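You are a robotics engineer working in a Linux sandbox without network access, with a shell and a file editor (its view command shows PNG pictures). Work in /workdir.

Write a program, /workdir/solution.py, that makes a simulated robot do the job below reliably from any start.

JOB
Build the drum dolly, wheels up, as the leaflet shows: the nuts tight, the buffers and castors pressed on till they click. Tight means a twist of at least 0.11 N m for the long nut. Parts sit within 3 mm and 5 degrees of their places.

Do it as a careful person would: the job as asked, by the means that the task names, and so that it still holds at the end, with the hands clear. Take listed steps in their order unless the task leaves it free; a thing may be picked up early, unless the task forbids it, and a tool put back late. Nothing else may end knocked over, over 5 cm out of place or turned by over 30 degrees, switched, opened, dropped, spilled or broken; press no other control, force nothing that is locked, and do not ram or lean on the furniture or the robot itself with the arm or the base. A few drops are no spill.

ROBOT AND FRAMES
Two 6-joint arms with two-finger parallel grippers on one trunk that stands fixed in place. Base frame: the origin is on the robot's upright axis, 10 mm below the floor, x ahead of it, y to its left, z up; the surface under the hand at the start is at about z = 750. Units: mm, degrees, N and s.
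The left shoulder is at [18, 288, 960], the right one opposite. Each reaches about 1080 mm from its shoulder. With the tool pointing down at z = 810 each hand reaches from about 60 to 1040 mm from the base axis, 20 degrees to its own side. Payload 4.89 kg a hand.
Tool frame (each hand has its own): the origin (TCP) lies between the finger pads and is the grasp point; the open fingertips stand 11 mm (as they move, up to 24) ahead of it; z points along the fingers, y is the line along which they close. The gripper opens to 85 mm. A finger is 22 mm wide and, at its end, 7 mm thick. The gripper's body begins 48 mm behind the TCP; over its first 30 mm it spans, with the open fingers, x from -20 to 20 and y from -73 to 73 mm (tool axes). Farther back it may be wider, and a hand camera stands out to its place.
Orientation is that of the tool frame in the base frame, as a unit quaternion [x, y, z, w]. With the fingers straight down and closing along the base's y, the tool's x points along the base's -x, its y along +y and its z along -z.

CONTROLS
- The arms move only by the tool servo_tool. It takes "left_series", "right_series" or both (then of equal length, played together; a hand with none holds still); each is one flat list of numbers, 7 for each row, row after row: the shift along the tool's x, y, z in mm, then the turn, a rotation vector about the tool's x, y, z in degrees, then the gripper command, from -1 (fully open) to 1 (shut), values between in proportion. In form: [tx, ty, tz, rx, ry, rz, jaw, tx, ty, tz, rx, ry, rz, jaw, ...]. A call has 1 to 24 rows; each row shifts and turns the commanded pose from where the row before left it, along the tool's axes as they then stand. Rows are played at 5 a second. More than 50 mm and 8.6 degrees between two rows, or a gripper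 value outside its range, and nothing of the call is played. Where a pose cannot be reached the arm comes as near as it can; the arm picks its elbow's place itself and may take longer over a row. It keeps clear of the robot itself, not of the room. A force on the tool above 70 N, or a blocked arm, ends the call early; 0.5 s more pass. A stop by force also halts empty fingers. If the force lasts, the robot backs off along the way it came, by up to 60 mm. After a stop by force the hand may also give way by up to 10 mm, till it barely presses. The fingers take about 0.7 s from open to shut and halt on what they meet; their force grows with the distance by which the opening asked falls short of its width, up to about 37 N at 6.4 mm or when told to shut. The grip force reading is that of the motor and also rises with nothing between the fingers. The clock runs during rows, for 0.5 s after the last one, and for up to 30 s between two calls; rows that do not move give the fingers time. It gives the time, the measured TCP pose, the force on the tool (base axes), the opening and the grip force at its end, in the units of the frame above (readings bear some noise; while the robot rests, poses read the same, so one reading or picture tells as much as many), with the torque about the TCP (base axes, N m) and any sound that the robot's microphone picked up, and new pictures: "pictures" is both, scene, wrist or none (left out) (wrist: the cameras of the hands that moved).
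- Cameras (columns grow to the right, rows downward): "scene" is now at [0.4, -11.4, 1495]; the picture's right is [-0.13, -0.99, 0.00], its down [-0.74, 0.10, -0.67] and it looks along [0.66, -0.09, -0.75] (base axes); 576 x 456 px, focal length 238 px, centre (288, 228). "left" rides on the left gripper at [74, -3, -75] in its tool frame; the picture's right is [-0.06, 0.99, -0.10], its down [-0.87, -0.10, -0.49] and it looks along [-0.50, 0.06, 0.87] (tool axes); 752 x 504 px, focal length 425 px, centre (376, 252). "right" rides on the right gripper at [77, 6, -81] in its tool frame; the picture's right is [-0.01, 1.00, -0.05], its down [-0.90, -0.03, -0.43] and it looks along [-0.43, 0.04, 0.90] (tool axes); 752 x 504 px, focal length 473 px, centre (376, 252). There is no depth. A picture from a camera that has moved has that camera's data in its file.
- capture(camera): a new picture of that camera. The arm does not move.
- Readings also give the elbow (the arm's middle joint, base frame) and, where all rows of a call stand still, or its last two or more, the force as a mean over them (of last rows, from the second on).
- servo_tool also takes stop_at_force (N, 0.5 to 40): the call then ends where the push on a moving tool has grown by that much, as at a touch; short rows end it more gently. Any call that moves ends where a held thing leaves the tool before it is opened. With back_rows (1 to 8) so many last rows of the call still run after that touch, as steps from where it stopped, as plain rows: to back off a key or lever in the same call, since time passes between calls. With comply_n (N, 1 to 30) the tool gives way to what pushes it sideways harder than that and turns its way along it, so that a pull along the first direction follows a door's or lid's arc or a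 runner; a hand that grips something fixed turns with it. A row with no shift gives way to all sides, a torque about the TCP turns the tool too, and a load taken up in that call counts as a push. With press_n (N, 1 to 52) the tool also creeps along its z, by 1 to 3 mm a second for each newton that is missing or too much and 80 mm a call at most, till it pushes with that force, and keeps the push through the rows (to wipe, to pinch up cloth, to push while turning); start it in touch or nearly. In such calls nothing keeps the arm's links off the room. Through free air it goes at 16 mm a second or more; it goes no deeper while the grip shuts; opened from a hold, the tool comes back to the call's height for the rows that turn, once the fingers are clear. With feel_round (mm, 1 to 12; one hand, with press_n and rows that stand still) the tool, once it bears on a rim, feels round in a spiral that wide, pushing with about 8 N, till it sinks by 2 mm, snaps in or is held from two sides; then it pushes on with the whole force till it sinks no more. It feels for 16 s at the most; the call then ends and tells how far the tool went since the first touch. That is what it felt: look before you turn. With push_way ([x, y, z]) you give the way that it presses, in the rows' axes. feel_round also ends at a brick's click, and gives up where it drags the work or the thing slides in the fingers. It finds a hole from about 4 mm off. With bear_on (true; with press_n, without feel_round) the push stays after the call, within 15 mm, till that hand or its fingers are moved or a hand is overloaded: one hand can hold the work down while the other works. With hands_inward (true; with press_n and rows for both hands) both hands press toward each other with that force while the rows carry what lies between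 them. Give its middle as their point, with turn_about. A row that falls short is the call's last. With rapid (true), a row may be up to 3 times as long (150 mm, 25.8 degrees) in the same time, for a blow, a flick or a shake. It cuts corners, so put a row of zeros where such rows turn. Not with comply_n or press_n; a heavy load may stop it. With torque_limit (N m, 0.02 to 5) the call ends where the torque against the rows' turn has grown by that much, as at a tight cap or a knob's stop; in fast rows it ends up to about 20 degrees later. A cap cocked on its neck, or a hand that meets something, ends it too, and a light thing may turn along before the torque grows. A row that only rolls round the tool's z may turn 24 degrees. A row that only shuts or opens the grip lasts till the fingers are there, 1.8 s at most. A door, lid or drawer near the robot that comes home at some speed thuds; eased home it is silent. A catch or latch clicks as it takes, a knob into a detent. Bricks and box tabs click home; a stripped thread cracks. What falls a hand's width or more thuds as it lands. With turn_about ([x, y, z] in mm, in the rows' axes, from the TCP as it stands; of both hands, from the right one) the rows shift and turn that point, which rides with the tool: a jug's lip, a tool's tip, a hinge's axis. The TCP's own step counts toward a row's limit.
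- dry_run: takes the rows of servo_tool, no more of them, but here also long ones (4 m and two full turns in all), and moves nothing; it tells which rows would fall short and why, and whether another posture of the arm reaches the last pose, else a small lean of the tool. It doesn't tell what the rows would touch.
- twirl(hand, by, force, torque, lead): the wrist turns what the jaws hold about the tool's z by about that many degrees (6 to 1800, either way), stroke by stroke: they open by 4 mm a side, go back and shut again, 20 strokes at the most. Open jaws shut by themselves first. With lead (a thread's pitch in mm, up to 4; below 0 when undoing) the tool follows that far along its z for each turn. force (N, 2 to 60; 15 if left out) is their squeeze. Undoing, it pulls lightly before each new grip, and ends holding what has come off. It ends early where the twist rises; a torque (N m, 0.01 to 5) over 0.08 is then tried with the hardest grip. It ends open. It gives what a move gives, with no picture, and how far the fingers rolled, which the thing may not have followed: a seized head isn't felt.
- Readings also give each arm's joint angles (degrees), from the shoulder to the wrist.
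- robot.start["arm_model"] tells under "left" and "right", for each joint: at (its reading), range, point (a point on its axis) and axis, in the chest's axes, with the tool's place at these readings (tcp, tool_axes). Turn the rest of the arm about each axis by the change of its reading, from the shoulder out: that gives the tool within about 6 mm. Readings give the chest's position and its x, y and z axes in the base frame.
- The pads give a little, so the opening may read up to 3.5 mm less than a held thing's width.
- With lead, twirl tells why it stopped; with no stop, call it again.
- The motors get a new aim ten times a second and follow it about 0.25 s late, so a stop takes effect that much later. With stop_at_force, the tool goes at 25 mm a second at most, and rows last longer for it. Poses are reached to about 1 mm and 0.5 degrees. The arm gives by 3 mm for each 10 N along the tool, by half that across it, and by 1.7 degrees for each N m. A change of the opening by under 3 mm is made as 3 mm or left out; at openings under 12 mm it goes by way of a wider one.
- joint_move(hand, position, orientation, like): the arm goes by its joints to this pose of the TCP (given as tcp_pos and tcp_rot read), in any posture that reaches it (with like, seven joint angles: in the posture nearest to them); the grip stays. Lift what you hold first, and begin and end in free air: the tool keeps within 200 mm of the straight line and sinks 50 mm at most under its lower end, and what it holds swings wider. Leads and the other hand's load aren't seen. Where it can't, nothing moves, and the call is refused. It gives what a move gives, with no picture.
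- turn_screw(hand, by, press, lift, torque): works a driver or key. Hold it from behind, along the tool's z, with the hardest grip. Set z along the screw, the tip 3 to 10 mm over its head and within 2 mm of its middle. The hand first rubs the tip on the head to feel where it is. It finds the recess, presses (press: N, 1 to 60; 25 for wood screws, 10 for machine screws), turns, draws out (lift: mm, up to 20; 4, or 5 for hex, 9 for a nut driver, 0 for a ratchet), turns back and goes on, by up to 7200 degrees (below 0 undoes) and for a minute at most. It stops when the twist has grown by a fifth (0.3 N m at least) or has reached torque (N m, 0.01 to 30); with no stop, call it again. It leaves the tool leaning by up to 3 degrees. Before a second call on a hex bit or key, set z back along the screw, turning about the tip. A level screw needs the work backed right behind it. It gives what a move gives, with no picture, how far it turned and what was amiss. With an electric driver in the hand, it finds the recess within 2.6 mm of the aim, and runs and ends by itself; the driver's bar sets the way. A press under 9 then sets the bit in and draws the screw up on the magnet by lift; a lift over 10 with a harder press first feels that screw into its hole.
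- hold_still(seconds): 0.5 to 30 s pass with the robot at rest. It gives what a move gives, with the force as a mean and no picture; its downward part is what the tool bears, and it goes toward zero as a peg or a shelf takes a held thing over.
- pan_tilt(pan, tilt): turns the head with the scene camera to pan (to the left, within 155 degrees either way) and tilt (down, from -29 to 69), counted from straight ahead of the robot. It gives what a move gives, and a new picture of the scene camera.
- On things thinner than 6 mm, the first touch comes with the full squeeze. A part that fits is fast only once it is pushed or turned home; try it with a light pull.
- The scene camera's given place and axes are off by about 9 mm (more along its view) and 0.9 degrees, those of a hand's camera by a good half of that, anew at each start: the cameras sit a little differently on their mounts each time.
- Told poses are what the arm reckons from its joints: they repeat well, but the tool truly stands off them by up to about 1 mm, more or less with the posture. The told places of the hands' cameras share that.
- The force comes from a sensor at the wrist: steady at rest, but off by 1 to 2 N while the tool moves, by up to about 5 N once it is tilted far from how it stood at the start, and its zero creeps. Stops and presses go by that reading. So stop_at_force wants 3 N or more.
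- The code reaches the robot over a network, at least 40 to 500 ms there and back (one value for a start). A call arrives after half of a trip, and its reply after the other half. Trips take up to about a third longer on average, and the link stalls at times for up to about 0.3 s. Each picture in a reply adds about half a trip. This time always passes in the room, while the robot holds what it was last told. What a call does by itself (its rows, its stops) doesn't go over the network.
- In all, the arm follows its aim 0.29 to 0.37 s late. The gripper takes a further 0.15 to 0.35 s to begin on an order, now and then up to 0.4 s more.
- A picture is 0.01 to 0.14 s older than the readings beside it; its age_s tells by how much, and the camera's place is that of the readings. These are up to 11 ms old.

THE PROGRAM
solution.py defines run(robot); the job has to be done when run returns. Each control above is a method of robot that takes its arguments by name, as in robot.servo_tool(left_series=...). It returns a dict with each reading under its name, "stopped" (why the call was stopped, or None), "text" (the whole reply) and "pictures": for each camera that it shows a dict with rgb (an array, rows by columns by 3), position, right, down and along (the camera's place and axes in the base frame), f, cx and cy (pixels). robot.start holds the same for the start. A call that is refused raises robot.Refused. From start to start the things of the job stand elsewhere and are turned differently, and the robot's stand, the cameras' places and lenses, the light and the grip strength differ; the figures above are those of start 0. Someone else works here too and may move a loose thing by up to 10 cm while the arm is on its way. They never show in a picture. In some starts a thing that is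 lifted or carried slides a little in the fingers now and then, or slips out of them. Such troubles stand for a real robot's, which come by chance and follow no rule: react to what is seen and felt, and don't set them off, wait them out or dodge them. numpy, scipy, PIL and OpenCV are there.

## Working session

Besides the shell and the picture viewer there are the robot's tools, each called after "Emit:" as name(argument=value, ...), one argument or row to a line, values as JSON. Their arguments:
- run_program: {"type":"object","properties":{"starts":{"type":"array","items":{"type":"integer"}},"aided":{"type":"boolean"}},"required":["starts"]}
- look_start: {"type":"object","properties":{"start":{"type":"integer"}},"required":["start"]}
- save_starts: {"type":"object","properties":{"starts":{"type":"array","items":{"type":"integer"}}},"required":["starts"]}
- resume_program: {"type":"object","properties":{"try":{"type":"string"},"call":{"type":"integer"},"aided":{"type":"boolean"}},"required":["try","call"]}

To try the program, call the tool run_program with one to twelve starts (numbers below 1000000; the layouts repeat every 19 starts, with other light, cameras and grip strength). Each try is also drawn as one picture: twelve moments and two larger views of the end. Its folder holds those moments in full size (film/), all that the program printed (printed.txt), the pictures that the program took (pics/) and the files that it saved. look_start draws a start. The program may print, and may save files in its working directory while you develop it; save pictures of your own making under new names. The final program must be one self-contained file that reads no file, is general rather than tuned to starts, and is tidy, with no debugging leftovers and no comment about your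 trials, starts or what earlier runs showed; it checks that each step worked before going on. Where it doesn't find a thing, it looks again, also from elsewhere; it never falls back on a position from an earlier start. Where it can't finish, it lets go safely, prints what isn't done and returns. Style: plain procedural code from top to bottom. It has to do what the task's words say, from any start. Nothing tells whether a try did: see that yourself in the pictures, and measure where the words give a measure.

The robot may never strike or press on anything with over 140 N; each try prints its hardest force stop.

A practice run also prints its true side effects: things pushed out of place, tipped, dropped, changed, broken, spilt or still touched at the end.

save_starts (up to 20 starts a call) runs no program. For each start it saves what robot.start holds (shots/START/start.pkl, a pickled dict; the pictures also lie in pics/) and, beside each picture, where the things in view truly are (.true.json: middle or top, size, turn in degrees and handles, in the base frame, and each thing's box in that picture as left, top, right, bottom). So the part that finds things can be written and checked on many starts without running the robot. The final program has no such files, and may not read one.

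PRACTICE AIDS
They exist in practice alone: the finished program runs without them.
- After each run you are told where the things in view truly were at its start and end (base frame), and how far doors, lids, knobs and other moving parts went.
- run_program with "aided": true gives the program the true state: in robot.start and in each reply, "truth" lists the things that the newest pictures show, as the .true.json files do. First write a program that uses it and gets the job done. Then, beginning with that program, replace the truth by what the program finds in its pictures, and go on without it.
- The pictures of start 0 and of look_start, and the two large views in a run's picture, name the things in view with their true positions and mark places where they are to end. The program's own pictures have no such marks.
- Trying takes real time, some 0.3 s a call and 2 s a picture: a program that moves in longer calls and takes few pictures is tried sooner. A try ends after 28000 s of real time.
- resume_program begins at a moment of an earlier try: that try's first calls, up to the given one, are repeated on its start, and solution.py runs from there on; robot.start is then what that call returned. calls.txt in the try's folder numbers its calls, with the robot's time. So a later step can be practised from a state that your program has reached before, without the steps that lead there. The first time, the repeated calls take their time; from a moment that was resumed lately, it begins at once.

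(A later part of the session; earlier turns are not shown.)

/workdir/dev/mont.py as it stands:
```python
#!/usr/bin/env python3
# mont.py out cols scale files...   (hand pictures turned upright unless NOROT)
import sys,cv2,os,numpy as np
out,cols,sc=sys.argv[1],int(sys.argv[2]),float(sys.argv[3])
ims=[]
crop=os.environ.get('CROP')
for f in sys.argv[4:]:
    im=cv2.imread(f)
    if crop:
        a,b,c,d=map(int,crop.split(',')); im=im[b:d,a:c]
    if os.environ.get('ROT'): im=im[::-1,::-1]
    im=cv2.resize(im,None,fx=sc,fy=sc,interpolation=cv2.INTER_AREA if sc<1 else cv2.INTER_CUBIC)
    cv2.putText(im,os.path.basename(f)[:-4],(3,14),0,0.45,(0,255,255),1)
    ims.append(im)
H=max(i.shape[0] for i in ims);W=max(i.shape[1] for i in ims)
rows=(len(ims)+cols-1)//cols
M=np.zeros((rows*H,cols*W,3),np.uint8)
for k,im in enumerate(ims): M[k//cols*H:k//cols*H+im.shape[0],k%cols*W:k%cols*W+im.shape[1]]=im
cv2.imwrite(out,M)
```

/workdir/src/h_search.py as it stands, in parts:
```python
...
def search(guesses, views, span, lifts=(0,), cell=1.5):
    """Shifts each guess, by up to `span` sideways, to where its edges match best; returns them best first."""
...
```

Emit:
run_program(
  starts=[1,2,3,4,6,7],
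  aided=true,
)

```text
start 1: the program ran to its end; ended at 1009 s after 499 calls; force stops 0; side effects: dl castor2 on the floor; picture: runs/018_start1/film.png
truly, at the start (base frame, mm): dolly pan middle [638.0, -22.0, 769.0], turned -92.0 degrees; dolly leg middle [603.0, 172.0, 751.0], turned 5.0 degrees; thick washer middle [701.0, 361.0, 758.0], turned -87.0 degrees; dolly leg middle [601.0, 333.0, 751.0], turned 66.0 degrees; thick washer middle [705.0, 302.0, 758.0], turned 76.0 degrees; dolly leg middle [888.0, 420.0, 751.0], turned -96.0 degrees; thick washer middle [707.0, 250.0, 758.0], turned -82.0 degrees; dolly leg middle [505.0, 341.0, 751.0], turned -104.0 degrees; thick washer middle [715.0, 194.0, 758.0], turned 89.0 degrees; long nut middle [925.0, 311.0, 747.0], turned -169.0 degrees; swivel castor middle [924.0, -253.0, 752.0], turned -79.0 degrees; round buffer middle [528.0, -253.0, 749.0], turned 174.0 degrees; long nut middle [508.0, 177.0, 747.0], turned 24.0 degrees; swivel castor middle [645.0, -398.0, 752.0], turned -154.0 degrees; round buffer middle [929.0, -423.0, 749.0], turned 159.0 degrees; long nut middle [637.0, 244.0, 747.0], turned 28.0 degrees
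truly, at the end (base frame, mm): dolly pan middle [636.0, -21.0, 769.0], turned -92.0 degrees; dolly leg middle [691.0, -81.0, 779.0], turned -48.0 degrees; dolly leg middle [697.0, 34.0, 779.0], turned 42.0 degrees; dolly leg middle [581.0, 40.0, 779.0], turned 131.0 degrees; dolly leg middle [577.0, -76.0, 779.0], turned -137.0 degrees; swivel castor middle [924.0, -253.0, 752.0], turned -79.0 degrees; round buffer middle [758.0, -26.0, 777.0], turned 145.0 degrees; long nut middle [508.0, 177.0, 747.0], turned 24.0 degrees; swivel castor middle [645.0, -398.0, 752.0], turned -154.0 degrees; round buffer middle [514.0, -16.0, 777.0], turned -143.0 degrees; long nut middle [637.0, 244.0, 747.0], turned 28.0 degrees; swivel castor middle [204.0, -357.0, 12.0], turned 154.0 degrees; round buffer middle [631.0, -143.0, 777.0], turned -47.0 degrees; long nut middle [764.0, 250.0, 747.0], turned -76.0 degrees; swivel castor middle [550.0, 76.0, 807.0], turned 132.0 degrees; round buffer middle [641.0, 101.0, 777.0], turned 122.0 degrees
                                                                                                                                                                                                                                                                                                                                                                                                                                                                                                                                                                                                                                                                                                                                                                                                                                                                                                                                                                                                                                                                                                                                                                                                                                                                                                                                                                                                    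                                                                                                                                                                                                                                                                                                                                                                                                                                                                                                                                                                                                                                                                                                                                                                                                                                                                                                                                                                                                                                                                                                                                                           
#499 t1009 END troubles 3 real 1107

start 2: the program ran to its end; ended at 1174 s after 622 calls; force stops 0; side effects: none; picture: runs/018_start2/film.png
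truly, at the start (base frame, mm): dolly pan middle [642.0, 73.0, 773.0], turned -94.0 degrees; dolly leg middle [605.0, 256.0, 754.0], turned 26.0 degrees; thick washer middle [709.0, 460.0, 762.0], turned -90.0 degrees; dolly leg middle [555.0, 320.0, 754.0], turned 19.0 degrees; thick washer middle [713.0, 401.0, 762.0], turned -91.0 degrees; dolly leg middle [537.0, 407.0, 754.0], turned -14.0 degrees; thick washer middle [712.0, 341.0, 762.0], turned 100.0 degrees; dolly leg middle [562.0, 510.0, 754.0], turned 2.0 degrees; thick washer middle [714.0, 282.0, 762.0], turned -94.0 degrees; long nut middle [765.0, 391.0, 750.0], turned -122.0 degrees; swivel castor middle [860.0, -260.0, 755.0], turned -84.0 degrees; round buffer middle [600.0, -108.0, 752.0], turned -35.0 degrees; long nut middle [525.0, -106.0, 750.0], turned -135.0 degrees; swivel castor middle [873.0, -180.0, 755.0], turned 72.0 degrees; round buffer middle [513.0, -353.0, 752.0], turned -85.0 degrees; long nut middle [655.0, 325.0, 750.0], turned 109.0 degrees
truly, at the end (base frame, mm): dolly pan middle [642.0, 73.0, 773.0], turned -94.0 degrees; dolly leg middle [707.0, 127.0, 783.0], turned 41.0 degrees; dolly leg middle [697.0, 10.0, 783.0], turned -49.0 degrees; dolly leg middle [588.0, 136.0, 783.0], turned 131.0 degrees; dolly leg middle [580.0, 18.0, 783.0], turned -138.0 degrees; long nut middle [765.0, 391.0, 750.0], turned -122.0 degrees; swivel castor middle [730.0, -28.0, 813.0], turned -49.0 degrees; round buffer middle [768.0, 63.0, 782.0], turned 22.0 degrees; long nut middle [525.0, -106.0, 750.0], turned -135.0 degrees; swivel castor middle [543.0, -15.0, 813.0], turned -139.0 degrees; round buffer middle [652.0, 199.0, 782.0], turned -23.0 degrees; long nut middle [655.0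, 325.0, 750.0], turned 109.0 degrees; swivel castor middle [556.0, 173.0, 813.0], turned 131.0 degrees; round buffer middle [633.0, -53.0, 782.0], turned -158.0 degrees; long nut middle [881.0, 442.0, 750.0], turned -179.0 degrees; swivel castor middle [744.0, 160.0, 813.0], turned 40.0 degrees
                                                                                                                                                                                                                                                                                                                                                                                                                                                                                                                                                                                                                                                                                                                                                                                                                                                                                                                                                                                                                                                                                                                                                                                                                                                                                                                                                                                                                                                                                                                                                                                                                                                                                                                                                                                                                                                                                                                                                                                                                                                                                                                                                                                       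                                                                                                                                                                                                                                                                                                                                                                        
#622 t1174 END troubles 1 real 1225

start 3: the program ran to its end; ended at 1040 s after 508 calls; force stops 0; side effects: none; picture: runs/018_start3/film.png
truly, at the start (base frame, mm): dolly pan middle [652.0, -49.0, 770.0], turned -79.0 degrees; dolly leg middle [498.0, 165.0, 752.0], turned -90.0 degrees; thick washer middle [693.0, 278.0, 760.0], turned -43.0 degrees; dolly leg middle [596.0, 133.0, 752.0], turned -146.0 degrees; thick washer middle [709.0, 230.0, 760.0], turned 102.0 degrees; dolly leg middle [601.0, 256.0, 752.0], turned 170.0 degrees; thick washer middle [726.0, 179.0, 760.0], turned -64.0 degrees; dolly leg middle [589.0, 324.0, 752.0], turned -8.0 degrees; thick washer middle [745.0, 127.0, 760.0], turned -69.0 degrees; long nut middle [576.0, -297.0, 749.0], turned 27.0 degrees; swivel castor middle [826.0, -378.0, 753.0], turned -84.0 degrees; round buffer middle [562.0, -535.0, 751.0], turned 87.0 degrees; long nut middle [808.0, 125.0, 749.0], turned -92.0 degrees; swivel castor middle [653.0, -451.0, 753.0], turned -114.0 degrees; round buffer middle [862.0, -487.0, 751.0], turned -41.0 degrees; long nut middle [804.0, 264.0, 749.0], turned -99.0 degrees
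truly, at the end (base frame, mm): dolly pan middle [653.0, -49.0, 770.0], turned -79.0 degrees; dolly leg middle [719.0, -94.0, 780.0], turned -34.0 degrees; dolly leg middle [609.0, -114.0, 780.0], turned -124.0 degrees; thick washer middle [613.0, -107.0, 785.0], turned 98.0 degrees; dolly leg middle [588.0, -6.0, 780.0], turned 146.0 degrees; thick washer middle [711.0, -89.0, 785.0], turned -70.0 degrees; dolly leg middle [698.0, 16.0, 780.0], turned 55.0 degrees; thick washer middle [595.0, -10.0, 785.0], turned -66.0 degrees; long nut middle [576.0, -297.0, 749.0], turned 27.0 degrees; swivel castor middle [549.0, 21.0, 808.0], turned 145.0 degrees; round buffer middle [630.0, 68.0, 778.0], turned 153.0 degrees; long nut middle [808.0, 125.0, 749.0], turned -92.0 degrees; swivel castor middle [582.0, -153.0, 808.0], turned -126.0 degrees; round buffer middle [536.0, -72.0, 778.0], turned 30.0 degrees; long nut middle [804.0, 264.0, 749.0], turned -99.0 degrees; swivel castor middle [725.0, 55.0, 808.0], turned 56.0 degrees
                                                                                                                                                                                                                                                                                                                                                                                                                                                                                                                                                                                                                                                                                                                                                                                                                                                                                                                                                                                                                                                                                                                                                                                                                                                                                                                                                                                                         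                                                                                                                                                                                                                                                                                                                                                                                                                                                                                                                                                                                                                                                                                                                                                                                                                                                                                                                                                                                                                                                                                                                                                      
#508 t1040 END troubles 0 real 1115

start 4: the program ran to its end; ended at 1241 s after 611 calls; force stops 0; side effects: dl castor1 is still touched; picture: runs/018_start4/film.png
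truly, at the start (base frame, mm): dolly pan middle [652.0, -50.0, 770.0], turned -105.0 degrees; dolly leg middle [553.0, 155.0, 752.0], turned -138.0 degrees; thick washer middle [680.0, 318.0, 760.0], turned 113.0 degrees; dolly leg middle [924.0, 368.0, 752.0], turned -104.0 degrees; thick washer middle [703.0, 259.0, 760.0], turned -66.0 degrees; dolly leg middle [522.0, 281.0, 752.0], turned 178.0 degrees; thick washer middle [730.0, 205.0, 760.0], turned -66.0 degrees; dolly leg middle [536.0, 363.0, 752.0], turned 11.0 degrees; thick washer middle [758.0, 150.0, 760.0], turned -62.0 degrees; long nut middle [809.0, 254.0, 749.0], turned -121.0 degrees; swivel castor middle [583.0, -352.0, 754.0], turned 154.0 degrees; round buffer middle [697.0, -456.0, 751.0], turned 6.0 degrees; long nut middle [783.0, 315.0, 749.0], turned -57.0 degrees; swivel castor middle [746.0, -292.0, 754.0], turned -2.0 degrees; round buffer middle [564.0, -273.0, 751.0], turned 101.0 degrees; long nut middle [623.0, 155.0, 749.0], turned 96.0 degrees
truly, at the end (base frame, mm): dolly pan middle [647.0, -56.0, 770.0], turned -104.0 degrees; dolly leg middle [578.0, -97.0, 780.0], turned -150.0 degrees; dolly leg middle [690.0, -125.0, 780.0], turned -57.0 degrees; thick washer middle [709.0, -19.0, 786.0], turned -94.0 degrees; dolly leg middle [607.0, 14.0, 780.0], turned 121.0 degrees; thick washer middle [586.0, -93.0, 786.0], turned -69.0 degrees; dolly leg middle [718.0, -14.0, 780.0], turned 31.0 degrees; thick washer middle [611.0, 7.0, 786.0], turned -92.0 degrees; long nut middle [809.0, 254.0, 749.0], turned -121.0 degrees; swivel castor middle [759.0, 10.0, 809.0], turned 30.0 degrees; round buffer middle [529.0, -26.0, 779.0], turned 78.0 degrees; long nut middle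 [783.0, 315.0, 749.0], turned -57.0 degrees; swivel castor middle [541.0, -117.0, 855.0], turned -149.0 degrees; round buffer middle [677.0, 62.0, 779.0], turned 176.0 degrees; long nut middle [623.0, 155.0, 749.0], turned 96.0 degrees; round buffer middle [617.0, -174.0, 779.0], turned -20.0 degrees
                                                                                                                                                                                                                                                                                                                                                                                                                                                                                                                                                                                                                                                                                                                                                                                                                                                                                                                                                                                                                                                                                                                                                                                                                                                                                                                                                                                                                                                                                                                                                                                                                                                                                                                                                                                                                                                                                                                                                                                                                                                                                                                                                                                 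                                                                                                                                                                                                                                                                                                                                                                              
#611 t1240 END troubles 3 real 1349

start 6: the program ran to its end; ended at 1224 s after 618 calls; force stops 0; side effects: dl castor2 is still touched; picture: runs/018_start6/film.png
truly, at the start (base frame, mm): dolly pan middle [721.0, -35.0, 773.0], turned -81.0 degrees; dolly leg middle [624.0, 143.0, 754.0], turned 11.0 degrees; thick washer middle [796.0, 322.0, 759.0], turned -102.0 degrees; dolly leg middle [645.0, 209.0, 754.0], turned -12.0 degrees; thick washer middle [805.0, 273.0, 759.0], turned -85.0 degrees; dolly leg middle [703.0, 270.0, 754.0], turned -162.0 degrees; thick washer middle [808.0, 214.0, 759.0], turned -62.0 degrees; dolly leg middle [875.0, 195.0, 754.0], turned -90.0 degrees; thick washer middle [809.0, 163.0, 759.0], turned -79.0 degrees; long nut middle [980.0, 252.0, 750.0], turned -55.0 degrees; swivel castor middle [830.0, -443.0, 755.0], turned 144.0 degrees; round buffer middle [713.0, -345.0, 752.0], turned -87.0 degrees; long nut middle [972.0, 312.0, 750.0], turned -97.0 degrees; swivel castor middle [728.0, -256.0, 755.0], turned 92.0 degrees; round buffer middle [620.0, -408.0, 752.0], turned 94.0 degrees; long nut middle [938.0, 188.0, 750.0], turned -110.0 degrees
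truly, at the end (base frame, mm): dolly pan middle [721.0, -35.0, 773.0], turned -81.0 degrees; dolly leg middle [791.0, -85.0, 784.0], turned -33.0 degrees; dolly leg middle [770.0, 36.0, 784.0], turned 57.0 degrees; thick washer middle [676.0, -97.0, 789.0], turned -89.0 degrees; dolly leg middle [671.0, -104.0, 784.0], turned -126.0 degrees; dolly leg middle [652.0, 15.0, 784.0], turned 144.0 degrees; swivel castor middle [830.0, -443.0, 755.0], turned 144.0 degrees; round buffer middle [700.0, 92.0, 782.0], turned -16.0 degrees; swivel castor middle [798.0, 78.0, 814.0], turned 58.0 degrees; round buffer middle [848.0, -15.0, 782.0], turned 168.0 degrees; swivel castor middle [834.0, -109.0, 858.0], turned -6.0 degrees; round buffer middle [741.0, -162.0, 782.0], turned -108.0 degrees; long nut middle [566.0, -280.0, 750.0], turned -96.0 degrees; swivel castor middle [611.0, 45.0, 814.0], turned 143.0 degrees; round buffer middle [593.0, -55.0, 782.0], turned -121.0 degrees; leaflet middle [985.0, -78.0, 890.0], turned -96.0 degrees
                                                                                                                                                                                                                                                                                                                                                                                                                                                                                                                                                                                                                                                                                                                                                                                                                                                                                                                                                                                                                                                                                                                                                                                                                                                                                                                                                                                                 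                                                                                                                                                                                                                                                                                                                                                                                                                                                                                                                                                                                                                                                                                                                                                                                                                                                                                                                                                                                                                                                                                                                                                              
#618 t1224 END troubles 3 real 1324

start 7: the program ran to its end; ended at 1044 s after 529 calls; force stops 0; side effects: none; picture: runs/018_start7/film.png
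truly, at the start (base frame, mm): dolly pan middle [641.0, -109.0, 780.0], turned -81.0 degrees; dolly leg middle [592.0, 79.0, 761.0], turned 1.0 degrees; thick washer middle [732.0, 260.0, 767.0], turned -85.0 degrees; dolly leg middle [594.0, 153.0, 761.0], turned -176.0 degrees; thick washer middle [736.0, 201.0, 767.0], turned 89.0 degrees; dolly leg middle [550.0, 207.0, 761.0], turned 7.0 degrees; thick washer middle [735.0, 141.0, 767.0], turned 88.0 degrees; dolly leg middle [547.0, 296.0, 761.0], turned 23.0 degrees; thick washer middle [735.0, 84.0, 767.0], turned -96.0 degrees; long nut middle [841.0, 218.0, 758.0], turned -170.0 degrees; swivel castor middle [506.0, -366.0, 763.0], turned -110.0 degrees; round buffer middle [620.0, -319.0, 760.0], turned 139.0 degrees; long nut middle [891.0, -389.0, 758.0], turned 19.0 degrees; swivel castor middle [811.0, -503.0, 762.0], turned 71.0 degrees; round buffer middle [555.0, -459.0, 760.0], turned 46.0 degrees; long nut middle [797.0, 142.0, 758.0], turned 7.0 degrees
truly, at the end (base frame, mm): dolly pan middle [641.0, -110.0, 780.0], turned -81.0 degrees; dolly leg middle [689.0, -43.0, 790.0], turned 53.0 degrees; thick washer middle [582.0, -67.0, 796.0], turned -94.0 degrees; dolly leg middle [593.0, -176.0, 790.0], turned -125.0 degrees; thick washer middle [684.0, -51.0, 796.0], turned 81.0 degrees; dolly leg middle [707.0, -159.0, 790.0], turned -36.0 degrees; thick washer middle [598.0, -168.0, 796.0], turned 83.0 degrees; dolly leg middle [575.0, -61.0, 790.0], turned 143.0 degrees; thick washer middle [700.0, -153.0, 796.0], turned -103.0 degrees; long nut middle [841.0, 218.0, 758.0], turned -170.0 degrees; swivel castor middle [565.0, -216.0, 820.0], turned -126.0 degrees; round buffer middle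 [763.0, -91.0, 788.0], turned -149.0 degrees; swivel castor middle [811.0, -503.0, 762.0], turned 71.0 degrees; round buffer middle [622.0, 13.0, 788.0], turned 76.0 degrees; long nut middle [797.0, 142.0, 758.0], turned 7.0 degrees; swivel castor middle [658.0, -511.0, 763.0], turned 112.0 degrees
                                                                                                                                                                                                                                                                                                                                                                                                                                                                                                                                                                                                                                                                                                                                                                                                                                                                                                                                                                                                                                                                                                                                                                                                                                                                                                                                                                                                                                                                                                                                                                                                                                                                                                                                                                                                                                                                                                                                                                                                                                                                                                                                                                                   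                                                                                                                                                                                                                                                                                                                                                                            
#529 t1044 END troubles 3 real 1112
```

```bash
cd /workdir/runs; for d in 018_*; do echo $d $(grep -c DONE $d/printed.txt); grep -h "TROUBLE\|END\|Error" $d/printed.txt | cut -c1-250; done
```

```text
018_start1 13
#249 t534 !!! TROUBLE a buffer is no longer where it was last fit 0.05 ['advance', 'inspect']
#496 t1001 !!! TROUBLE the left hand was stopped: stopped in row 4 (left hand): the held thing left the tool; the commanded pose is now the measured one last fit 0.56 ['advance', 'thread_on', 'travel', 'go', 'move']
#499 t1009 !!! TROUBLE the left hand fell short of its goal last fit 0.56 ['clear_hands', 'park', 'go']
#499 t1009 END troubles 3 real 1107
018_start2 16
#522 t982 !!! TROUBLE the right hand was stopped: stopped in row 4 (right hand): the held thing left the tool; the commanded pose is now the measured one last fit 0.63 ['advance', 'thread_on', 'travel', 'go', 'move']
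#622 t1174 END troubles 1 real 1225
018_start3 16
#508 t1040 END troubles 0 real 1115
018_start4 14
#338 t656 !!! TROUBLE a buffer is no longer where it was last fit 0.03 ['advance', 'inspect']
#473 t913 !!! TROUBLE the right hand was stopped: stopped in row 2 (right hand): the held thing left the tool; the commanded pose is now the measured one last fit 0.68 ['advance', 'pick', 'move']
#611 t1240 !!! TROUBLE the pan is no longer where it was last fit 0.18 ['advance', 'thread_on']
#611 t1240 END troubles 3 real 1349
018_start6 14
#392 t758 !!! TROUBLE a castor does not go on last fit 0.75 ['advance', 'thread_on']
#530 t1050 !!! TROUBLE the fingers met something on the way in last fit 0.57 ['advance', 'pick', 'grip']
#618 t1224 !!! TROUBLE a castor does not go on last fit 0.46 ['advance', 'thread_on']
#618 t1224 END troubles 3 real 1324
018_start7 12
#415 t806 !!! TROUBLE a castor does not sit where it should last fit 0.54 ['advance', 'fasten', 'check_seat']
#472 t926 !!! TROUBLE a castor does not sit where it should last fit 0.56 ['advance', 'fasten', 'check_seat']
#529 t1044 !!! TROUBLE a castor does not sit where it should last fit 0.57 ['advance', 'fasten', 'check_seat']
#529 t1044 END troubles 3 real 1112
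```

```bash
cd /workdir/runs; for d in 018_start1 018_start2 018_start4; do echo == $d; sed -n '/inspect castor/,$p' $d/printed.txt | grep "plan\|grip\|load\|TROUB\|DONE" | cut -c1-215; done
```

```text
== 018_start1
#454 t927 plan right seat 1 yaw 0 cost 2.1 lean 15 width 23.1 [37.1 37.1] point in tool [ 0. -0. 14.]
#459 t934 grip [ 732.3 -322.5  798.7] F[-0.5 -0.8  1. ] w23.1 wanted [ 731.9 -322.9  798.2] 23.1
#463 t941 load w23.1 moved [-1.  -0.6  0.3] origin [-1.  -0.8  0.3] turn [0.2 0.  0.8] 0.62 castor [550.5  73.7 849.3] yaw 131.0 tilt 0.2 TRUE ?
#483 t976 === DONE castor 1 real 1086
#487 t982 plan left seat 0 yaw 0 cost 18.9 lean 45 width 39.9 [53.9 53.9] point in tool [ 4. -0. 16.]
#493 t996 grip [ 516.4 -425.4  763. ] F[-0.1 -1.  -1. ] w40.0 wanted [ 516.4 -424.9  763.4] 39.9
#496 t1001 !!! TROUBLE the left hand was stopped: stopped in row 4 (left hand): the held thing left the tool; the commanded pose is now the measured one last fit 0.56 ['advance', 'thread_on', 'travel', 'go', 'move']
#499 t1009 !!! TROUBLE the left hand fell short of its goal last fit 0.56 ['clear_hands', 'park', 'go']
== 018_start2
#386 t724 plan right seat 0 yaw 0 cost 11.7 lean 60 width 41.2 [55.2 55.2] point in tool [-4.  -0.  12.8]
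#391 t733 grip [ 543.1 -266.4  764.7] F[ 0.9 -1.5 -1.5] w41.2 wanted [ 542.2 -266.5  764.5] 41.2
#396 t744 load w41.2 moved [0.3 0.4 0.5] origin [0.2 0.2 0.4] turn [ 0.5  0.  -0.3] 0.68 castor [742.4 161.5 854.1] yaw 41.1 tilt 0.5 TRUE ?
#418 t782 === DONE castor 0 real 859
#423 t794 plan right seat 1 yaw 0 cost 11.5 lean 31 width 41.2 [55.2 55.2] point in tool [-4.  -0.  12.8]
#429 t808 grip [ 844.7 -297.8  778.1] F[ 0.1  0.1 -2.1] w40.9 wanted [ 844.4 -297.6  777.8] 41.2
#434 t818 load w40.9 moved [-0.   0.1 -0. ] origin [-0.   0.2  0. ] turn [-0.1 -0.   0.2] 0.64 castor [556.8 174.8 854.2] yaw 130.6 tilt 0.2 TRUE d=[0.8 0.8 0.2] dz=[ 0.3 -0.8] yaw 131.0 tilt 1
#456 t857 === DONE castor 1 real 942
#461 t869 plan right seat None yaw None cost 9.0 lean 3 width 41.2 [55.2 55.2] point in tool [-4.   0.  12.8]
#466 t882 grip [ 886.2 -184.4  767.9] F[-0.7 -0.3  0.6] w41.2 wanted [ 886.9 -184.5  767.3] 41.2
#477 t902 plan right seat 2 yaw 0 cost 13.7 lean 45 width 41.2 [55.2 55.2] point in tool [ 4.  -0.  15.8]
#483 t914 grip [ 651.8 -193.7  767.9] F[ 0.2 -0.1  4.5] w41.2 wanted [ 651.4 -193.4  767.8] 41.2
#487 t921 load w41.2 moved [-1.4  0.2  3.2] origin [-0.8  0.4  3.7] turn [-0.6  2.6 -0.2] 0.71 castor [540.2 -13.2 853.1] yaw -139.5 tilt 3.1 TRUE d=[-0.8  1.8 -1.9] dz=[-1.8 -2.8] yaw -139.0 tilt 2
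#510 t962 === DONE castor 2 real 1050
#514 t968 plan right seat 3 yaw 60 cost 23.1 lean 38 width 41.2 [55.2 55.2] point in tool [ 4.   0.  18.8]
#519 t978 grip [ 835.5 -264.8  770.6] F[0.3 0.5 2.9] w41.2 wanted [ 835.1 -264.6  770.9] 41.2
#522 t982 !!! TROUBLE the right hand was stopped: stopped in row 4 (right hand): the held thing left the tool; the commanded pose is now the measured one last fit 0.63 ['advance', 'thread_on', 'travel', 'go', 'move'
#588 t1110 plan right seat 3 yaw 0 cost 6.1 lean 30 width 23.8 [37.8 37.8] point in tool [ 0. -0. 14.]
#594 t1124 grip [ 828.9 -338.2  773.5] F[-0.6  0.  -1. ] w23.6 wanted [ 829.2 -338.   774.1] 23.8
#599 t1133 load w23.6 moved [0.6 0.4 0.3] origin [0.6 0.3 0.3] turn [ 0.2  0.  -0.3] 0.65 castor [729.7 -27.2 852.5] yaw -48.5 tilt 0.7 TRUE d=[ 0.7 -0.2 -0.5] dz=[-0.5 -0.6] yaw -49.0 tilt 1
#619 t1167 === DONE castor 3 real 1222
== 018_start4
#433 t838 plan right seat 0 yaw 0 cost 13.1 lean 45 width 39.9 [53.9 53.9] point in tool [-4. -0. 16.]
#438 t848 grip [ 591.3 -328.9  766.3] F[ 0.3 -1.   2.4] w40.0 wanted [ 591.2 -328.1  766.6] 39.9
#443 t857 load w40.0 moved [ 0.4 -0.4  0.4] origin [ 0.4 -0.4  0.4] turn [-0.2 -0.   0.2] 0.62 castor [763.   14.4 850.3] yaw 30.0 tilt 0.3 TRUE d=[-0.  -0.6 -0.7] dz=[-0.4 -0.9] yaw 30.0 tilt 1
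#462 t893 === DONE castor 0 real 858
#466 t899 plan right seat 1 yaw 0 cost 13.5 lean 45 width 39.9 [53.9 53.9] point in tool [-4. -0. 16.]
#471 t910 grip [ 667.7 -307.2  765.9] F[-5.4  0.2 -0.2] w40.0 wanted [ 668.  -307.5  766.2] 39.9
#473 t913 !!! TROUBLE the right hand was stopped: stopped in row 2 (right hand): the held thing left the tool; the commanded pose is now the measured one last fit 0.68 ['advance', 'pick', 'move']
#534 t1033 plan right seat 3 yaw 0 cost 5.5 lean 30 width 23.0 [37. 37.] point in tool [-0. -0. 14.]
#539 t1042 grip [ 681.5 -288.3  773.4] F[-3.6  0.8  1.1] w23.1 wanted [ 681.6 -288.3  773.9] 23.0
#543 t1050 load w22.9 moved [-0.1 -0.4 -0. ] origin [-0.1 -0.4 -0. ] turn [-0.   0.   0.1] 0.58 castor [ 717.1 -161.3  850.9] yaw -60.1 tilt 0.3 TRUE ?
#565 t1099 === DONE castor 3 real 1076
#569 t1105 plan right seat None yaw None cost 21.2 lean 15 width 10.0 [19. 24.] point in tool [ 4. -0. 18.]
#574 t1136 grip [ 738.1 -262.5  774.4] F[-1.5  0.5 -0.5] w9.9 wanted [ 738.  -262.2  774.2] 10.0
#584 t1154 plan right seat 2 yaw 0 cost 14.7 lean 45 width 39.9 [53.9 53.9] point in tool [ 8.  0. 13.]
#589 t1165 grip [ 674.9 -306.9  765.6] F[ 3.8 -0.9 -3. ] w39.5 wanted [ 675.2 -307.5  765.7] 39.9
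#593 t1173 load w39.5 moved [-1.5 -0.7  2.1] origin [-0.9 -0.7  2.7] turn [-0.6  3.1  0.6] 0.62 castor [ 540.3 -114.8  849. ] yaw -151.1 tilt 2.8 TRUE d=[ 0.3  1.2 -4. ] dz=[-0.8 -7.1] yaw -150.0 tilt 8
#604 t1209 load w39.3 moved [ 0.4 -0.1 -0.5] origin [ 0.4 -0.1 -0.4] turn [0.1 0.  0.1] 0.63 castor [ 540.7 -114.4  849.8] yaw -150.3 tilt 0.7 TRUE d=[-0.3  1.6 -4.2] dz=[-1.1 -6.5] yaw -150.0 tilt 7
#611 t1240 load w39.5 moved [ 0.5 -0.1 -0.7] origin [ 0.5 -0.  -0.7] turn [ 0.4 -0.4 -0.5] 0.66 castor [ 541.3 -116.2  851.5] yaw -148.9 tilt 0.3 TRUE d=[ 0.3  0.8 -3.5] dz=[-1.2 -5.7] yaw -149.0 tilt 6
#611 t1240 !!! TROUBLE the pan is no longer where it was last fit 0.18 ['advance', 'thread_on']
```

```bash
cd /workdir/runs; cat > ../dev/loads.py <<'E'
import re,sys,numpy as np
for f in sys.argv[1:]:
    plan=grip=''
    for l in open(f+'/printed.txt'):
        if ' plan ' in l: plan=l.strip().split('cost')[1]
        m=re.search(r'load w\S+ moved \[(.*?)\].*turn \[(.*?)\]',l)
        if m:
            mv=np.array(m[1].split(),float); t=re.search(r'TRUE d=\[(.*?)\].*tilt (\d+)',l)
            if np.linalg.norm(mv)>1.1 or t and (np.linalg.norm(np.array(t[1].split(),float))>1.7 or int(t[2])>1): print(f,re.sub(r' origin \[.*?\]','',l.strip())[:190],'||',plan.replace('point in tool',''))
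E
python ../dev/loads.py 018_*;  for d in 018_start3 018_start6 018_start7; do echo == $d; sed -n '/inspect castor/,$p' $d/printed.txt | grep "plan\|TROUB\|DONE" | cut -c1-150; done
```

```text
018_start1 #144 t324 load w26.0 moved [ 0.4 -0.3  0. ] turn [-0.  -0.   0.2] 0.68 leg [586.   35.2 830.7] yaw 133.2 tilt 0.3 TRUE d=[0.  1.2 2.7] dz=[2.5 2.9] yaw 133.0 tilt 0 ||  3.4 lean 0 width 26.0 [40. 40.]  [-0. -0. 18.]
018_start1 #463 t941 load w23.1 moved [-1.  -0.6  0.3] turn [0.2 0.  0.8] 0.62 castor [550.5  73.7 849.3] yaw 131.0 tilt 0.2 TRUE ? ||  2.1 lean 15 width 23.1 [37.1 37.1]  [ 0. -0. 14.]
018_start2 #487 t921 load w41.2 moved [-1.4  0.2  3.2] turn [-0.6  2.6 -0.2] 0.71 castor [540.2 -13.2 853.1] yaw -139.5 tilt 3.1 TRUE d=[-0.8  1.8 -1.9] dz=[-1.8 -2.8] yaw -139.0 tilt 2 ||  13.7 lean 45 width 41.2 [55.2 55.2]  [ 4.  -0.  15.8]
018_start3 #314 t656 load w42.8 moved [ 1.  -0.5 -0. ] turn [-0.   0.  -0.2] 0.64 buffer [ 672.4 -167.3  813.7] yaw 70.6 tilt 0.4 TRUE ? ||  0.9 lean 0 width 42.1 [56.1 56.1]  [ 0.   0.  14.7]
018_start3 #382 t785 load w39.2 moved [ 0.1 -0.5  0.1] turn [ 0.2  0.  -0.2] 0.62 castor [725.8  53.4 847.8] yaw 55.8 tilt 0.4 TRUE d=[-0.2 -0.6 -0.2] dz=[ 0.9 -0.3] yaw 56.0 tilt 3 ||  12.4 lean 45 width 39.0 [53. 53.]  [-4.  -0.  16.1]
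018_start3 #414 t845 load w39.2 moved [-1.3 -0.4  2.1] turn [ 0.   2.9 -0.2] 0.65 castor [ 581.8 -154.1  845.9] yaw -124.1 tilt 2.5 TRUE d=[-1.2  0.9 -3.1] dz=[-2. -3.] yaw -124.0 tilt 2 ||  14.0 lean 45 width 39.0 [53. 53.]  [ 4.  -0.  16.1]
018_start3 #451 t926 load w39.2 moved [-2.3  0.   3.4] turn [-0.6  1.1  0.1] 0.58 castor [549.7  21.8 843.7] yaw 145.2 tilt 1.1 TRUE d=[-0.3  0.8 -1.3] dz=[-1.2 -1.4] yaw 145.0 tilt 1 ||  17.7 lean 38 width 39.0 [53. 53.]  [ 4.  -0.  19.1]
018_start4 #113 t240 load w26.0 moved [-0.2  0.2  2.6] turn [ 0.4  0.4 -0.1] 0.75 leg [723.5  -8.  832.6] yaw 30.3 tilt 0.7 TRUE d=[0.5 0.  0.6] dz=[ 0.2 -0.5] yaw 30.0 tilt 1 ||  1.8 lean 0 width 25.9 [39.9 39.9]  [ 0.  0. 18.]
018_start4 #138 t294 load w22.9 moved [-1.7 -0.6 18.2] turn [-0.2 -5.  -1.1] 0.81 leg [ 693.8 -121.   816. ] yaw -59.0 tilt 5.3 TRUE d=[0.8 0.  0. ] dz=[-0.9 -0.4] yaw -59.0 tilt 5 ||  7.9 lean 0 width 25.9 [39.9 39.9]  [ 4. -0. 18.]
018_start4 #593 t1173 load w39.5 moved [-1.5 -0.7  2.1] turn [-0.6  3.1  0.6] 0.62 castor [ 540.3 -114.8  849. ] yaw -151.1 tilt 2.8 TRUE d=[ 0.3  1.2 -4. ] dz=[-0.8 -7.1] yaw -150.0 tilt 8 ||  14.7 lean 45 width 39.9 [53.9 53.9]  [ 8.  0. 13.]
018_start4 #604 t1209 load w39.3 moved [ 0.4 -0.1 -0.5] turn [0.1 0.  0.1] 0.63 castor [ 540.7 -114.4  849.8] yaw -150.3 tilt 0.7 TRUE d=[-0.3  1.6 -4.2] dz=[-1.1 -6.5] yaw -150.0 tilt 7 ||  14.7 lean 45 width 39.9 [53.9 53.9]  [ 8.  0. 13.]
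018_start4 #611 t1240 load w39.5 moved [ 0.5 -0.1 -0.7] turn [ 0.4 -0.4 -0.5] 0.66 castor [ 541.3 -116.2  851.5] yaw -148.9 tilt 0.3 TRUE d=[ 0.3  0.8 -3.5] dz=[-1.2 -5.7] yaw -149.0 tilt 6 ||  14.7 lean 45 width 39.9 [53.9 53.9]  [ 8.  0. 13.]
018_start6 #377 t709 load w42.1 moved [-1.4  0.1  2. ] turn [-0.2  1.4 -0.5] 0.69 castor [802.8  73.4 853.7] yaw 53.8 tilt 1.5 TRUE d=[ 0.8 -0.6 -3.3] dz=[-2.1 -4.4] yaw 54.0 tilt 2 ||  18.8 lean 45 width 42.2 [56.2 56.2]  [ 4.  -0.  15.7]
018_start6 #381 t718 load w42.1 moved [ 0.3  0.  -0.3] turn [-0.3  0.  -0.3] 0.71 castor [801.1  74.6 854.7] yaw 53.8 tilt 0.3 TRUE d=[ 0.1 -0.4 -3.3] dz=[-2.1 -4.4] yaw 54.0 tilt 3 ||  18.8 lean 45 width 42.2 [56.2 56.2]  [ 4.  -0.  15.7]
018_start6 #389 t749 load w42.1 moved [ 0.5  0.3 -0.5] turn [ 0. -0.  0.] 0.67 castor [800.6  76.1 855. ] yaw 54.2 tilt 0.2 TRUE d=[ 0.6  0.1 -3. ] dz=[-1.9 -3.2] yaw 54.0 tilt 1 ||  18.8 lean 45 width 42.2 [56.2 56.2]  [ 4.  -0.  15.7]
018_start6 #602 t1189 load w42.1 moved [-2.3  0.1  2.9] turn [ 0.1  1.4 -0.4] 0.71 castor [ 831.5 -110.1  855.3] yaw -5.3 tilt 1.4 TRUE d=[ 0.5 -1.1 -3.7] dz=[-2.6 -4.7] yaw -6.0 tilt 3 ||  23.9 lean 45 width 42.2 [56.2 56.2]  [ 4.   0.  15.7]
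018_start6 #608 t1201 load w42.1 moved [ 0.  -0.1 -0. ] turn [-0.4 -0.6 -0.4] 0.69 castor [ 833.7 -111.5  855.2] yaw -6.0 tilt 0.9 TRUE d=[-0.3 -0.5 -3.8] dz=[-2.6 -4.9] yaw -6.0 tilt 3 ||  23.9 lean 45 width 42.2 [56.2 56.2]  [ 4.   0.  15.7]
018_start6 #614 t1213 load w42.1 moved [-0.1 -0.   0.1] turn [-0.2  0.  -0.2] 0.68 castor [ 833.2 -110.1  854.5] yaw -5.6 tilt 0.1 TRUE d=[ 0.2 -1.1 -4.5] dz=[-3.3 -4.7] yaw -6.0 tilt 3 ||  23.9 lean 45 width 42.2 [56.2 56.2]  [ 4.   0.  15.7]
018_start7 #393 t728 load w40.8 moved [-3.4 -0.5  3.9] turn [-2.3  4.   1.2] 0.72 castor [ 561.8 -215.5  856.5] yaw -129.9 tilt 2.9 TRUE d=[-0.2  0.5 -2.5] dz=[ 1.1 -5. ] yaw -130.0 tilt 8 ||  17.7 lean 38 width 40.6 [49.6 49.6]  [ 4.   0.  15.9]
018_start7 #402 t769 load w40.0 moved [ 0.  -0.6 -0. ] turn [0.1 0.  0.1] 0.51 castor [ 562.8 -214.7  859.1] yaw -126.2 tilt 0.3 TRUE d=[ 0.8 -0.7 -1.9] dz=[ 1.7 -5.6] yaw -125.0 tilt 9 ||  17.7 lean 38 width 40.6 [49.6 49.6]  [ 4.   0.  15.9]
== 018_start3
#372 t763 plan right seat 0 yaw 0 cost 12.4 lean 45 width 39.0 [53. 53.] point in tool [-4.  -0.  16.1]
#401 t819 === DONE castor 0 real 858
#405 t826 plan right seat 2 yaw 0 cost 14.0 lean 45 width 39.0 [53. 53.] point in tool [ 4.  -0.  16.1]
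#436 t890 === DONE castor 2 real 959
#440 t899 plan right seat 1 yaw 0 cost 17.7 lean 38 width 39.0 [53. 53.] point in tool [ 4.  -0.  19.1]
#472 t965 === DONE castor 1 real 1034
#476 t973 plan right seat 3 yaw 0 cost 15.9 lean 60 width 39.0 [53. 53.] point in tool [-4.  -0.  16.1]
#505 t1032 === DONE castor 3 real 1112
== 018_start6
#366 t683 plan left seat 0 yaw 0 cost 18.8 lean 45 width 42.2 [56.2 56.2] point in tool [ 4.  -0.  15.7]
#392 t758 !!! TROUBLE a castor does not go on last fit 0.75 ['advance', 'thread_on']
#456 t896 plan right seat 0 yaw 0 cost 16.4 lean 38 width 42.2 [56.2 56.2] point in tool [-8.  -0.  17.2]
#487 t951 === DONE castor 0 real 1045
#491 t958 plan right seat 1 yaw 0 cost 13.9 lean 45 width 42.2 [56.2 56.2] point in tool [-4.  -0.  15.7]
#522 t1019 === DONE castor 1 real 1119
#526 t1027 plan right seat None yaw None cost 20.3 lean 15 width 42.2 [47.2 47.2] point in tool [ 8.   0.  18.7]
#530 t1050 !!! TROUBLE the fingers met something on the way in last fit 0.57 ['advance', 'pick', 'grip']
#591 t1164 plan left seat 3 yaw 30 cost 23.9 lean 45 width 42.2 [56.2 56.2] point in tool [ 4.   0.  15.7]
#618 t1224 !!! TROUBLE a castor does not go on last fit 0.46 ['advance', 'thread_on']
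== 018_start7
#383 t710 plan right seat 2 yaw 0 cost 17.7 lean 38 width 40.6 [49.6 49.6] point in tool [ 4.   0.  15.9]
#415 t806 !!! TROUBLE a castor does not sit where it should last fit 0.54 ['advance', 'fasten', 'check_seat']
#472 t926 !!! TROUBLE a castor does not sit where it should last fit 0.56 ['advance', 'fasten', 'check_seat']
#529 t1044 !!! TROUBLE a castor does not sit where it should last fit 0.57 ['advance', 'fasten', 'check_seat']
```

```bash
cd /workdir/runs; python ../dev/mont.py ../v/a.png 4 0.85 018_start2/d*load_castor.jpg $(ls 018_start4/d*load_castor.jpg | head -3)  $(ls 018_start6/d*load_castor.jpg | head -1); ls 018_start2/film | head -3; cat 018_start2/calls.txt | sed -n '519,523p' | cut -c1-400
```

```text
00_0s.png
01_49s.png
02_78s.png
519 977.9 s servo_tool
520 979.4 s servo_tool
521 980.5 s servo_tool
522 981.9 s servo_tool
523 983.0 s servo_tool
```

View /workdir/v/a.png

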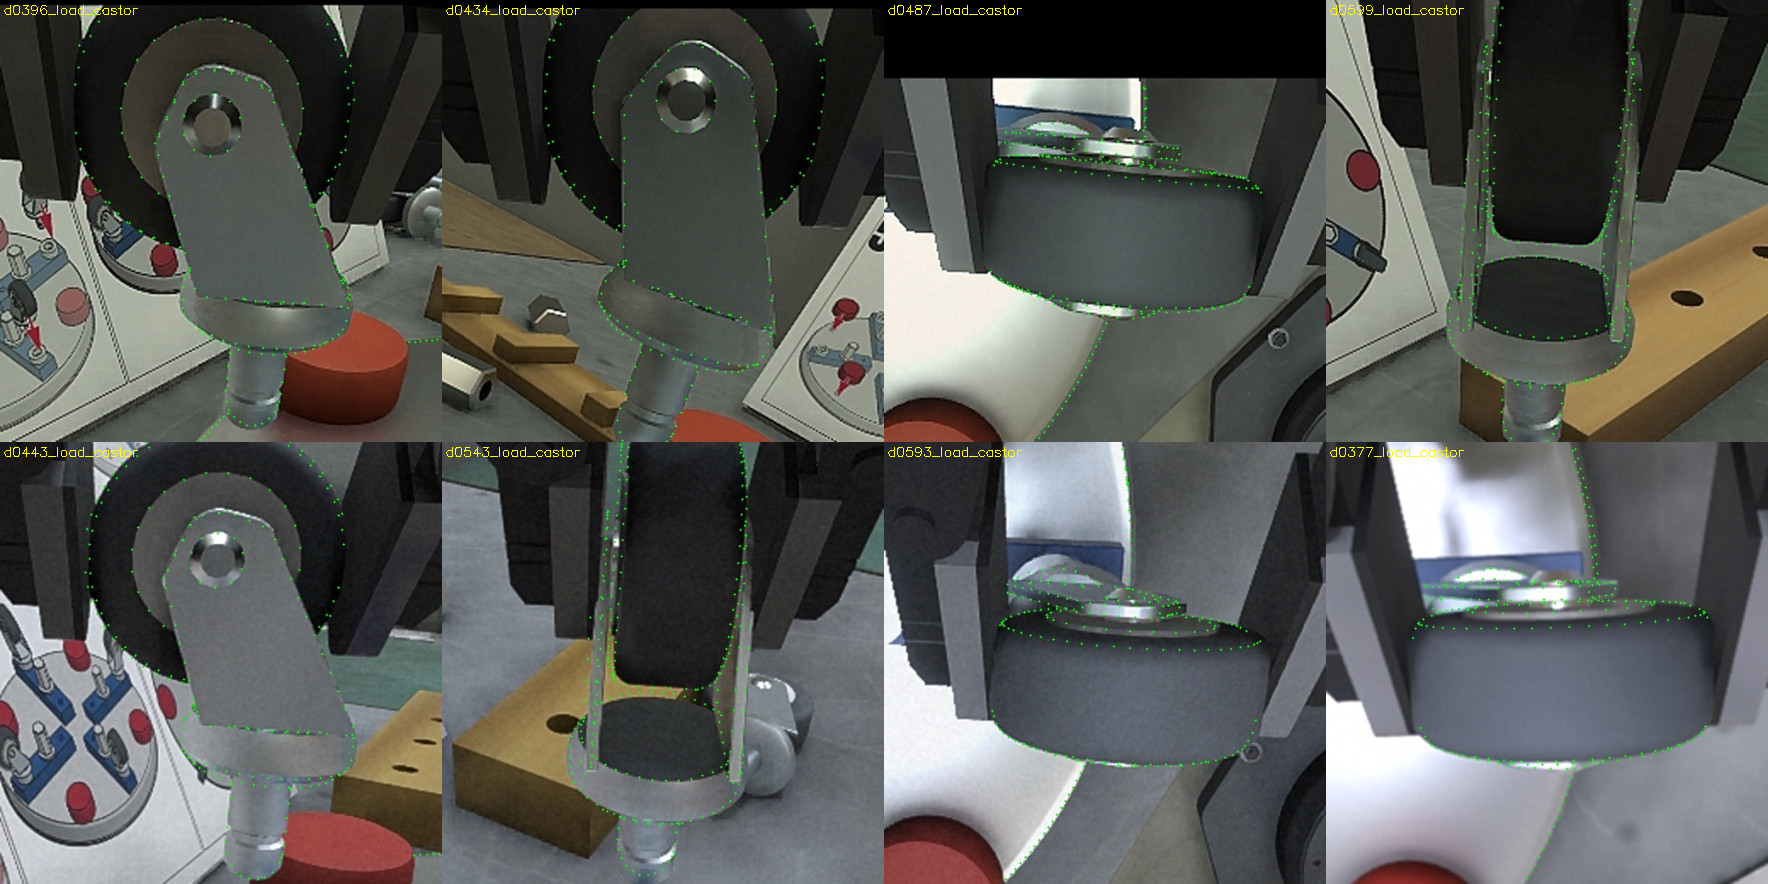

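```bash
cd /workdir/runs; sed -n '/inspect castor/,$p' 018_start7/printed.txt | head -34 | cut -c1-200;  python ../dev/mont.py ../v/a.png 4 0.85 018_start7/d*ins_castor.jpg 018_start7/d*load_castor.jpg 018_start4/d0584_ins_castor.jpg; ls 018_start7/pics | awk -F_ '$1>380 && $1<420' | grep png | tr '\n' ' '; grep -A7 "^#584" 018_start4/printed.txt | cut -c1-200 | head -8
```

```text
#383 t710 inspect castor [ 505.7 -366.7  762.4] yaw -109.1 tilt 94.0 TRUE d=[-0.3 -0.7 -0.6] dz=[ 2.9 -1.4] yaw -110.0 tilt 94
#383 t710 plan right seat 2 yaw 0 cost 17.7 lean 38 width 40.6 [49.6 49.6] point in tool [ 4.   0.  15.9]
#385 t713    refit True 0.61 castor [ 506.3 -366.2  762.4] yaw -107.5 tilt 95.3 TRUE d=[ 0.3 -0.2 -0.6] dz=[ 2.4 -1. ] yaw -110.0 tilt 94
#388 t718 grip [ 483.1 -360.2  776.3] F[ 0.5  0.6 -0.9] w40.8 wanted [ 483.3 -360.3  775.7] 40.6
#393 t728 load w40.8 moved [-3.4 -0.5  3.9] origin [-3.1 -0.5  4.2] turn [-2.3  4.   1.2] 0.72 castor [ 561.8 -215.5  856.5] yaw -129.9 tilt 2.9 TRUE d=[-0.2  0.5 -2.5] dz=[ 1.1 -5. ] yaw -130.0 tilt 
#393 t728    refit True 0.68 pan [ 641.1 -109.2  779.5] yaw 8.6 tilt 0.0 TRUE d=[ 0.1 -0.2 -0.5] dz=[ 0.1 -0.1] yaw -81.0 tilt 0
#393 t728    refit True 0.72 leg [ 591.9 -175.5  789.6] yaw -126.3 tilt 0.0 TRUE d=[-0.1 -0.5 -0.4] dz=[-0.6 -0.2] yaw -126.0 tilt 0
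#394 t730 settle [ 576.9 -222.5  869.6] F[ 0.3  0.3 -0.5] w40.8 off [ 0.1  0.  -0.1] [-0.1 -0.   0.4]
#395 t734 push 7 3.6s {} [ 576.9 -222.9  866.1] F[-1.5 -0.3  6.7] w40.8
#396 t738 push 7 3.2s {} [ 576.9 -222.9  866.1] F[-1.2 -0.3  6.8] w40.8
      [397 servo_tool t=751.0] {'stopped': 'stopped in row 16 (right hand): it sank and bears again, or is held from two sides; the commanded pose is now ', 'the right tool went since the first touch'
#397 t751 push 7 3.2s {'feel_round': 3} [ 580.1 -223.5  857.1] F[-0.5  0.5 -0.3] w40.0
#398 t754 push 7 2.1s {} [ 580.3 -223.8  857. ] F[-1.8  0.2  8.9] w40.0
      [399 servo_tool t=764.4] {'stopped': 'stopped in row 10 (right hand): it sank and bears again, or is held from two sides; the commanded pose is now ', 'the right tool went since the first touch'
#399 t764 push 7 2.1s {'feel_round': 3} [ 581.1 -227.   855.5] F[-0.3  0.  -0.4] w40.0
#400 t767 push 7 1.9s {} [ 581.3 -227.1  855.5] F[-1.6  0.4  5.7] w40.0
#402 t769 load w40.0 moved [ 0.  -0.6 -0. ] origin [ 0.  -0.6 -0. ] turn [0.1 0.  0.1] 0.51 castor [ 562.8 -214.7  859.1] yaw -126.2 tilt 0.3 TRUE d=[ 0.8 -0.7 -1.9] dz=[ 1.7 -5.6] yaw -125.0 tilt 9
#402 t769    refit True 0.73 pan [ 639.7 -111.   779.5] yaw 8.6 tilt 0.0 TRUE d=[-0.3 -1.  -0.5] dz=[ 0.1 -0.1] yaw -81.0 tilt 0
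#402 t769    refit True 0.81 leg [ 590.1 -176.9  789.6] yaw -127.4 tilt 0.0 TRUE d=[ 0.1 -0.9 -0.4] dz=[-0.6 -0.2] yaw -128.0 tilt 0
#403 t771 settle [ 574.5 -223.3  870.2] F[-0.4 -0.6 -1.1] w40.0 off [ 0.  -0.   0.7] [ 0.1 -0.1  0.2]
#404 t775 push 7 3.7s {} [ 574.9 -224.   865.7] F[-1.5  0.5  8.3] w40.0
#405 t779 push 7 3.2s {} [ 574.9 -224.   865.7] F[-1.5  0.1  8.5] w40.0
      [406 servo_tool t=785.2] {'stopped': 'stopped in row 16 (right hand): it sank and bears again, or is held from two sides; the commanded pose is now ', 'the right tool went since the first touch'
#406 t785 push 7 3.2s {'feel_round': 3} [ 576.7 -222.1  856.3] F[-0.2  0.3 -0.9] w40.0
#407 t788 push 7 1.9s {} [ 576.9 -222.3  856.1] F[-1.1 -0.2  9. ] w40.0
      [408 servo_tool t=796.0] {'stopped': 'stopped in row 10 (right hand): it sank and bears again, or is held from two sides; the commanded pose is now ', 'the right tool went since the first touch'
#408 t796 push 7 1.9s {'feel_round': 3} [ 577.3 -224.3  848.9] F[-0.9 -1.3  0.1] w40.0
#409 t798 push 7 1.2s {} [ 577.3 -224.6  848.5] F[-1.8 -1.   5.5] w40.0
#415 t806    refit True 0.64 pan [ 640.7 -110.4  779.5] yaw 8.7 tilt 0.0 TRUE d=[-0.3 -0.4 -0.5] dz=[ 0.1 -0.1] yaw -81.0 tilt 0
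#415 t806 !!! TROUBLE a castor does not sit where it should last fit 0.54 ['advance', 'fasten', 'check_seat']
Trouble: a castor does not sit where it should
#467 t899 stock {'leg': 0, 'washer': 0, 'nut': 0, 'buffer': 0, 'castor': 0} [('block', np.float64(0.9)), ('strip', np.float64(0.71))]
     castor [ 564. -217.  820.] 0.50 | castor [ 490. -461.  762.] 0.64 | castor [ 658. -512.  763.] 0.63 | castor [ 811. -503.  762.] 0.62 | nut [797. 142. 757.] 0.61 | nut [ 891. -390.  758.] 0.61 | 
#472 t926    refit True 0.61 pan [ 640.7 -110.3  779.5] yaw 8.7 tilt 0.0 TRUE d=[-0.3 -0.3 -0.5] dz=[ 0.1 -0.1] yaw -81.0 tilt 0
384_right.png 386_right.png 388_right.png 390_right.png 392_right.png 399_right.png 409_right.png 411_right.png 413_right.png #584 t1154    refit True 0.64 castor [ 693.8 -304.   752.9] yaw -89.5 tilt 94.6 TRUE d=[-0.2 -1.  -1.1] dz=[ 1.4 -1.8] yaw -90.0 tilt 94
#584 t1154 inspect castor [ 693.8 -304.   752.9] yaw -89.5 tilt 94.6 TRUE d=[-0.2 -1.  -1.1] dz=[ 1.4 -1.8] yaw -90.0 tilt 94
#584 t1154 plan right seat 2 yaw 0 cost 14.7 lean 45 width 39.9 [53.9 53.9] point in tool [ 8.  0. 13.]
#586 t1160    refit True 0.51 castor [ 695.7 -303.8  752.9] yaw -87.5 tilt 96.6 TRUE d=[ 1.7 -0.8 -1.1] dz=[ 0.6 -1.4] yaw -90.0 tilt 94
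#589 t1165 grip [ 674.9 -306.9  765.6] F[ 3.8 -0.9 -3. ] w39.5 wanted [ 675.2 -307.5  765.7] 39.9
#593 t1173 load w39.5 moved [-1.5 -0.7  2.1] origin [-0.9 -0.7  2.7] turn [-0.6  3.1  0.6] 0.62 castor [ 540.3 -114.8  849. ] yaw -151.1 tilt 2.8 TRUE d=[ 0.3  1.2 -4. ] dz=[-0.8 -7.1] yaw -150.0 tilt
#593 t1173    refit True 0.69 pan [651.9 -50.4 770.4] yaw -15.0 tilt 0.0 TRUE d=[-0.1 -0.4  0.4] dz=[-0.5  0.4] yaw -105.0 tilt 0
#593 t1173    refit True 0.63 leg [582.3 -91.  780.4] yaw -150.2 tilt 0.0 TRUE d=[-0.7 -0.   0.4] dz=[0.4 0.4] yaw -150.0 tilt 0
```

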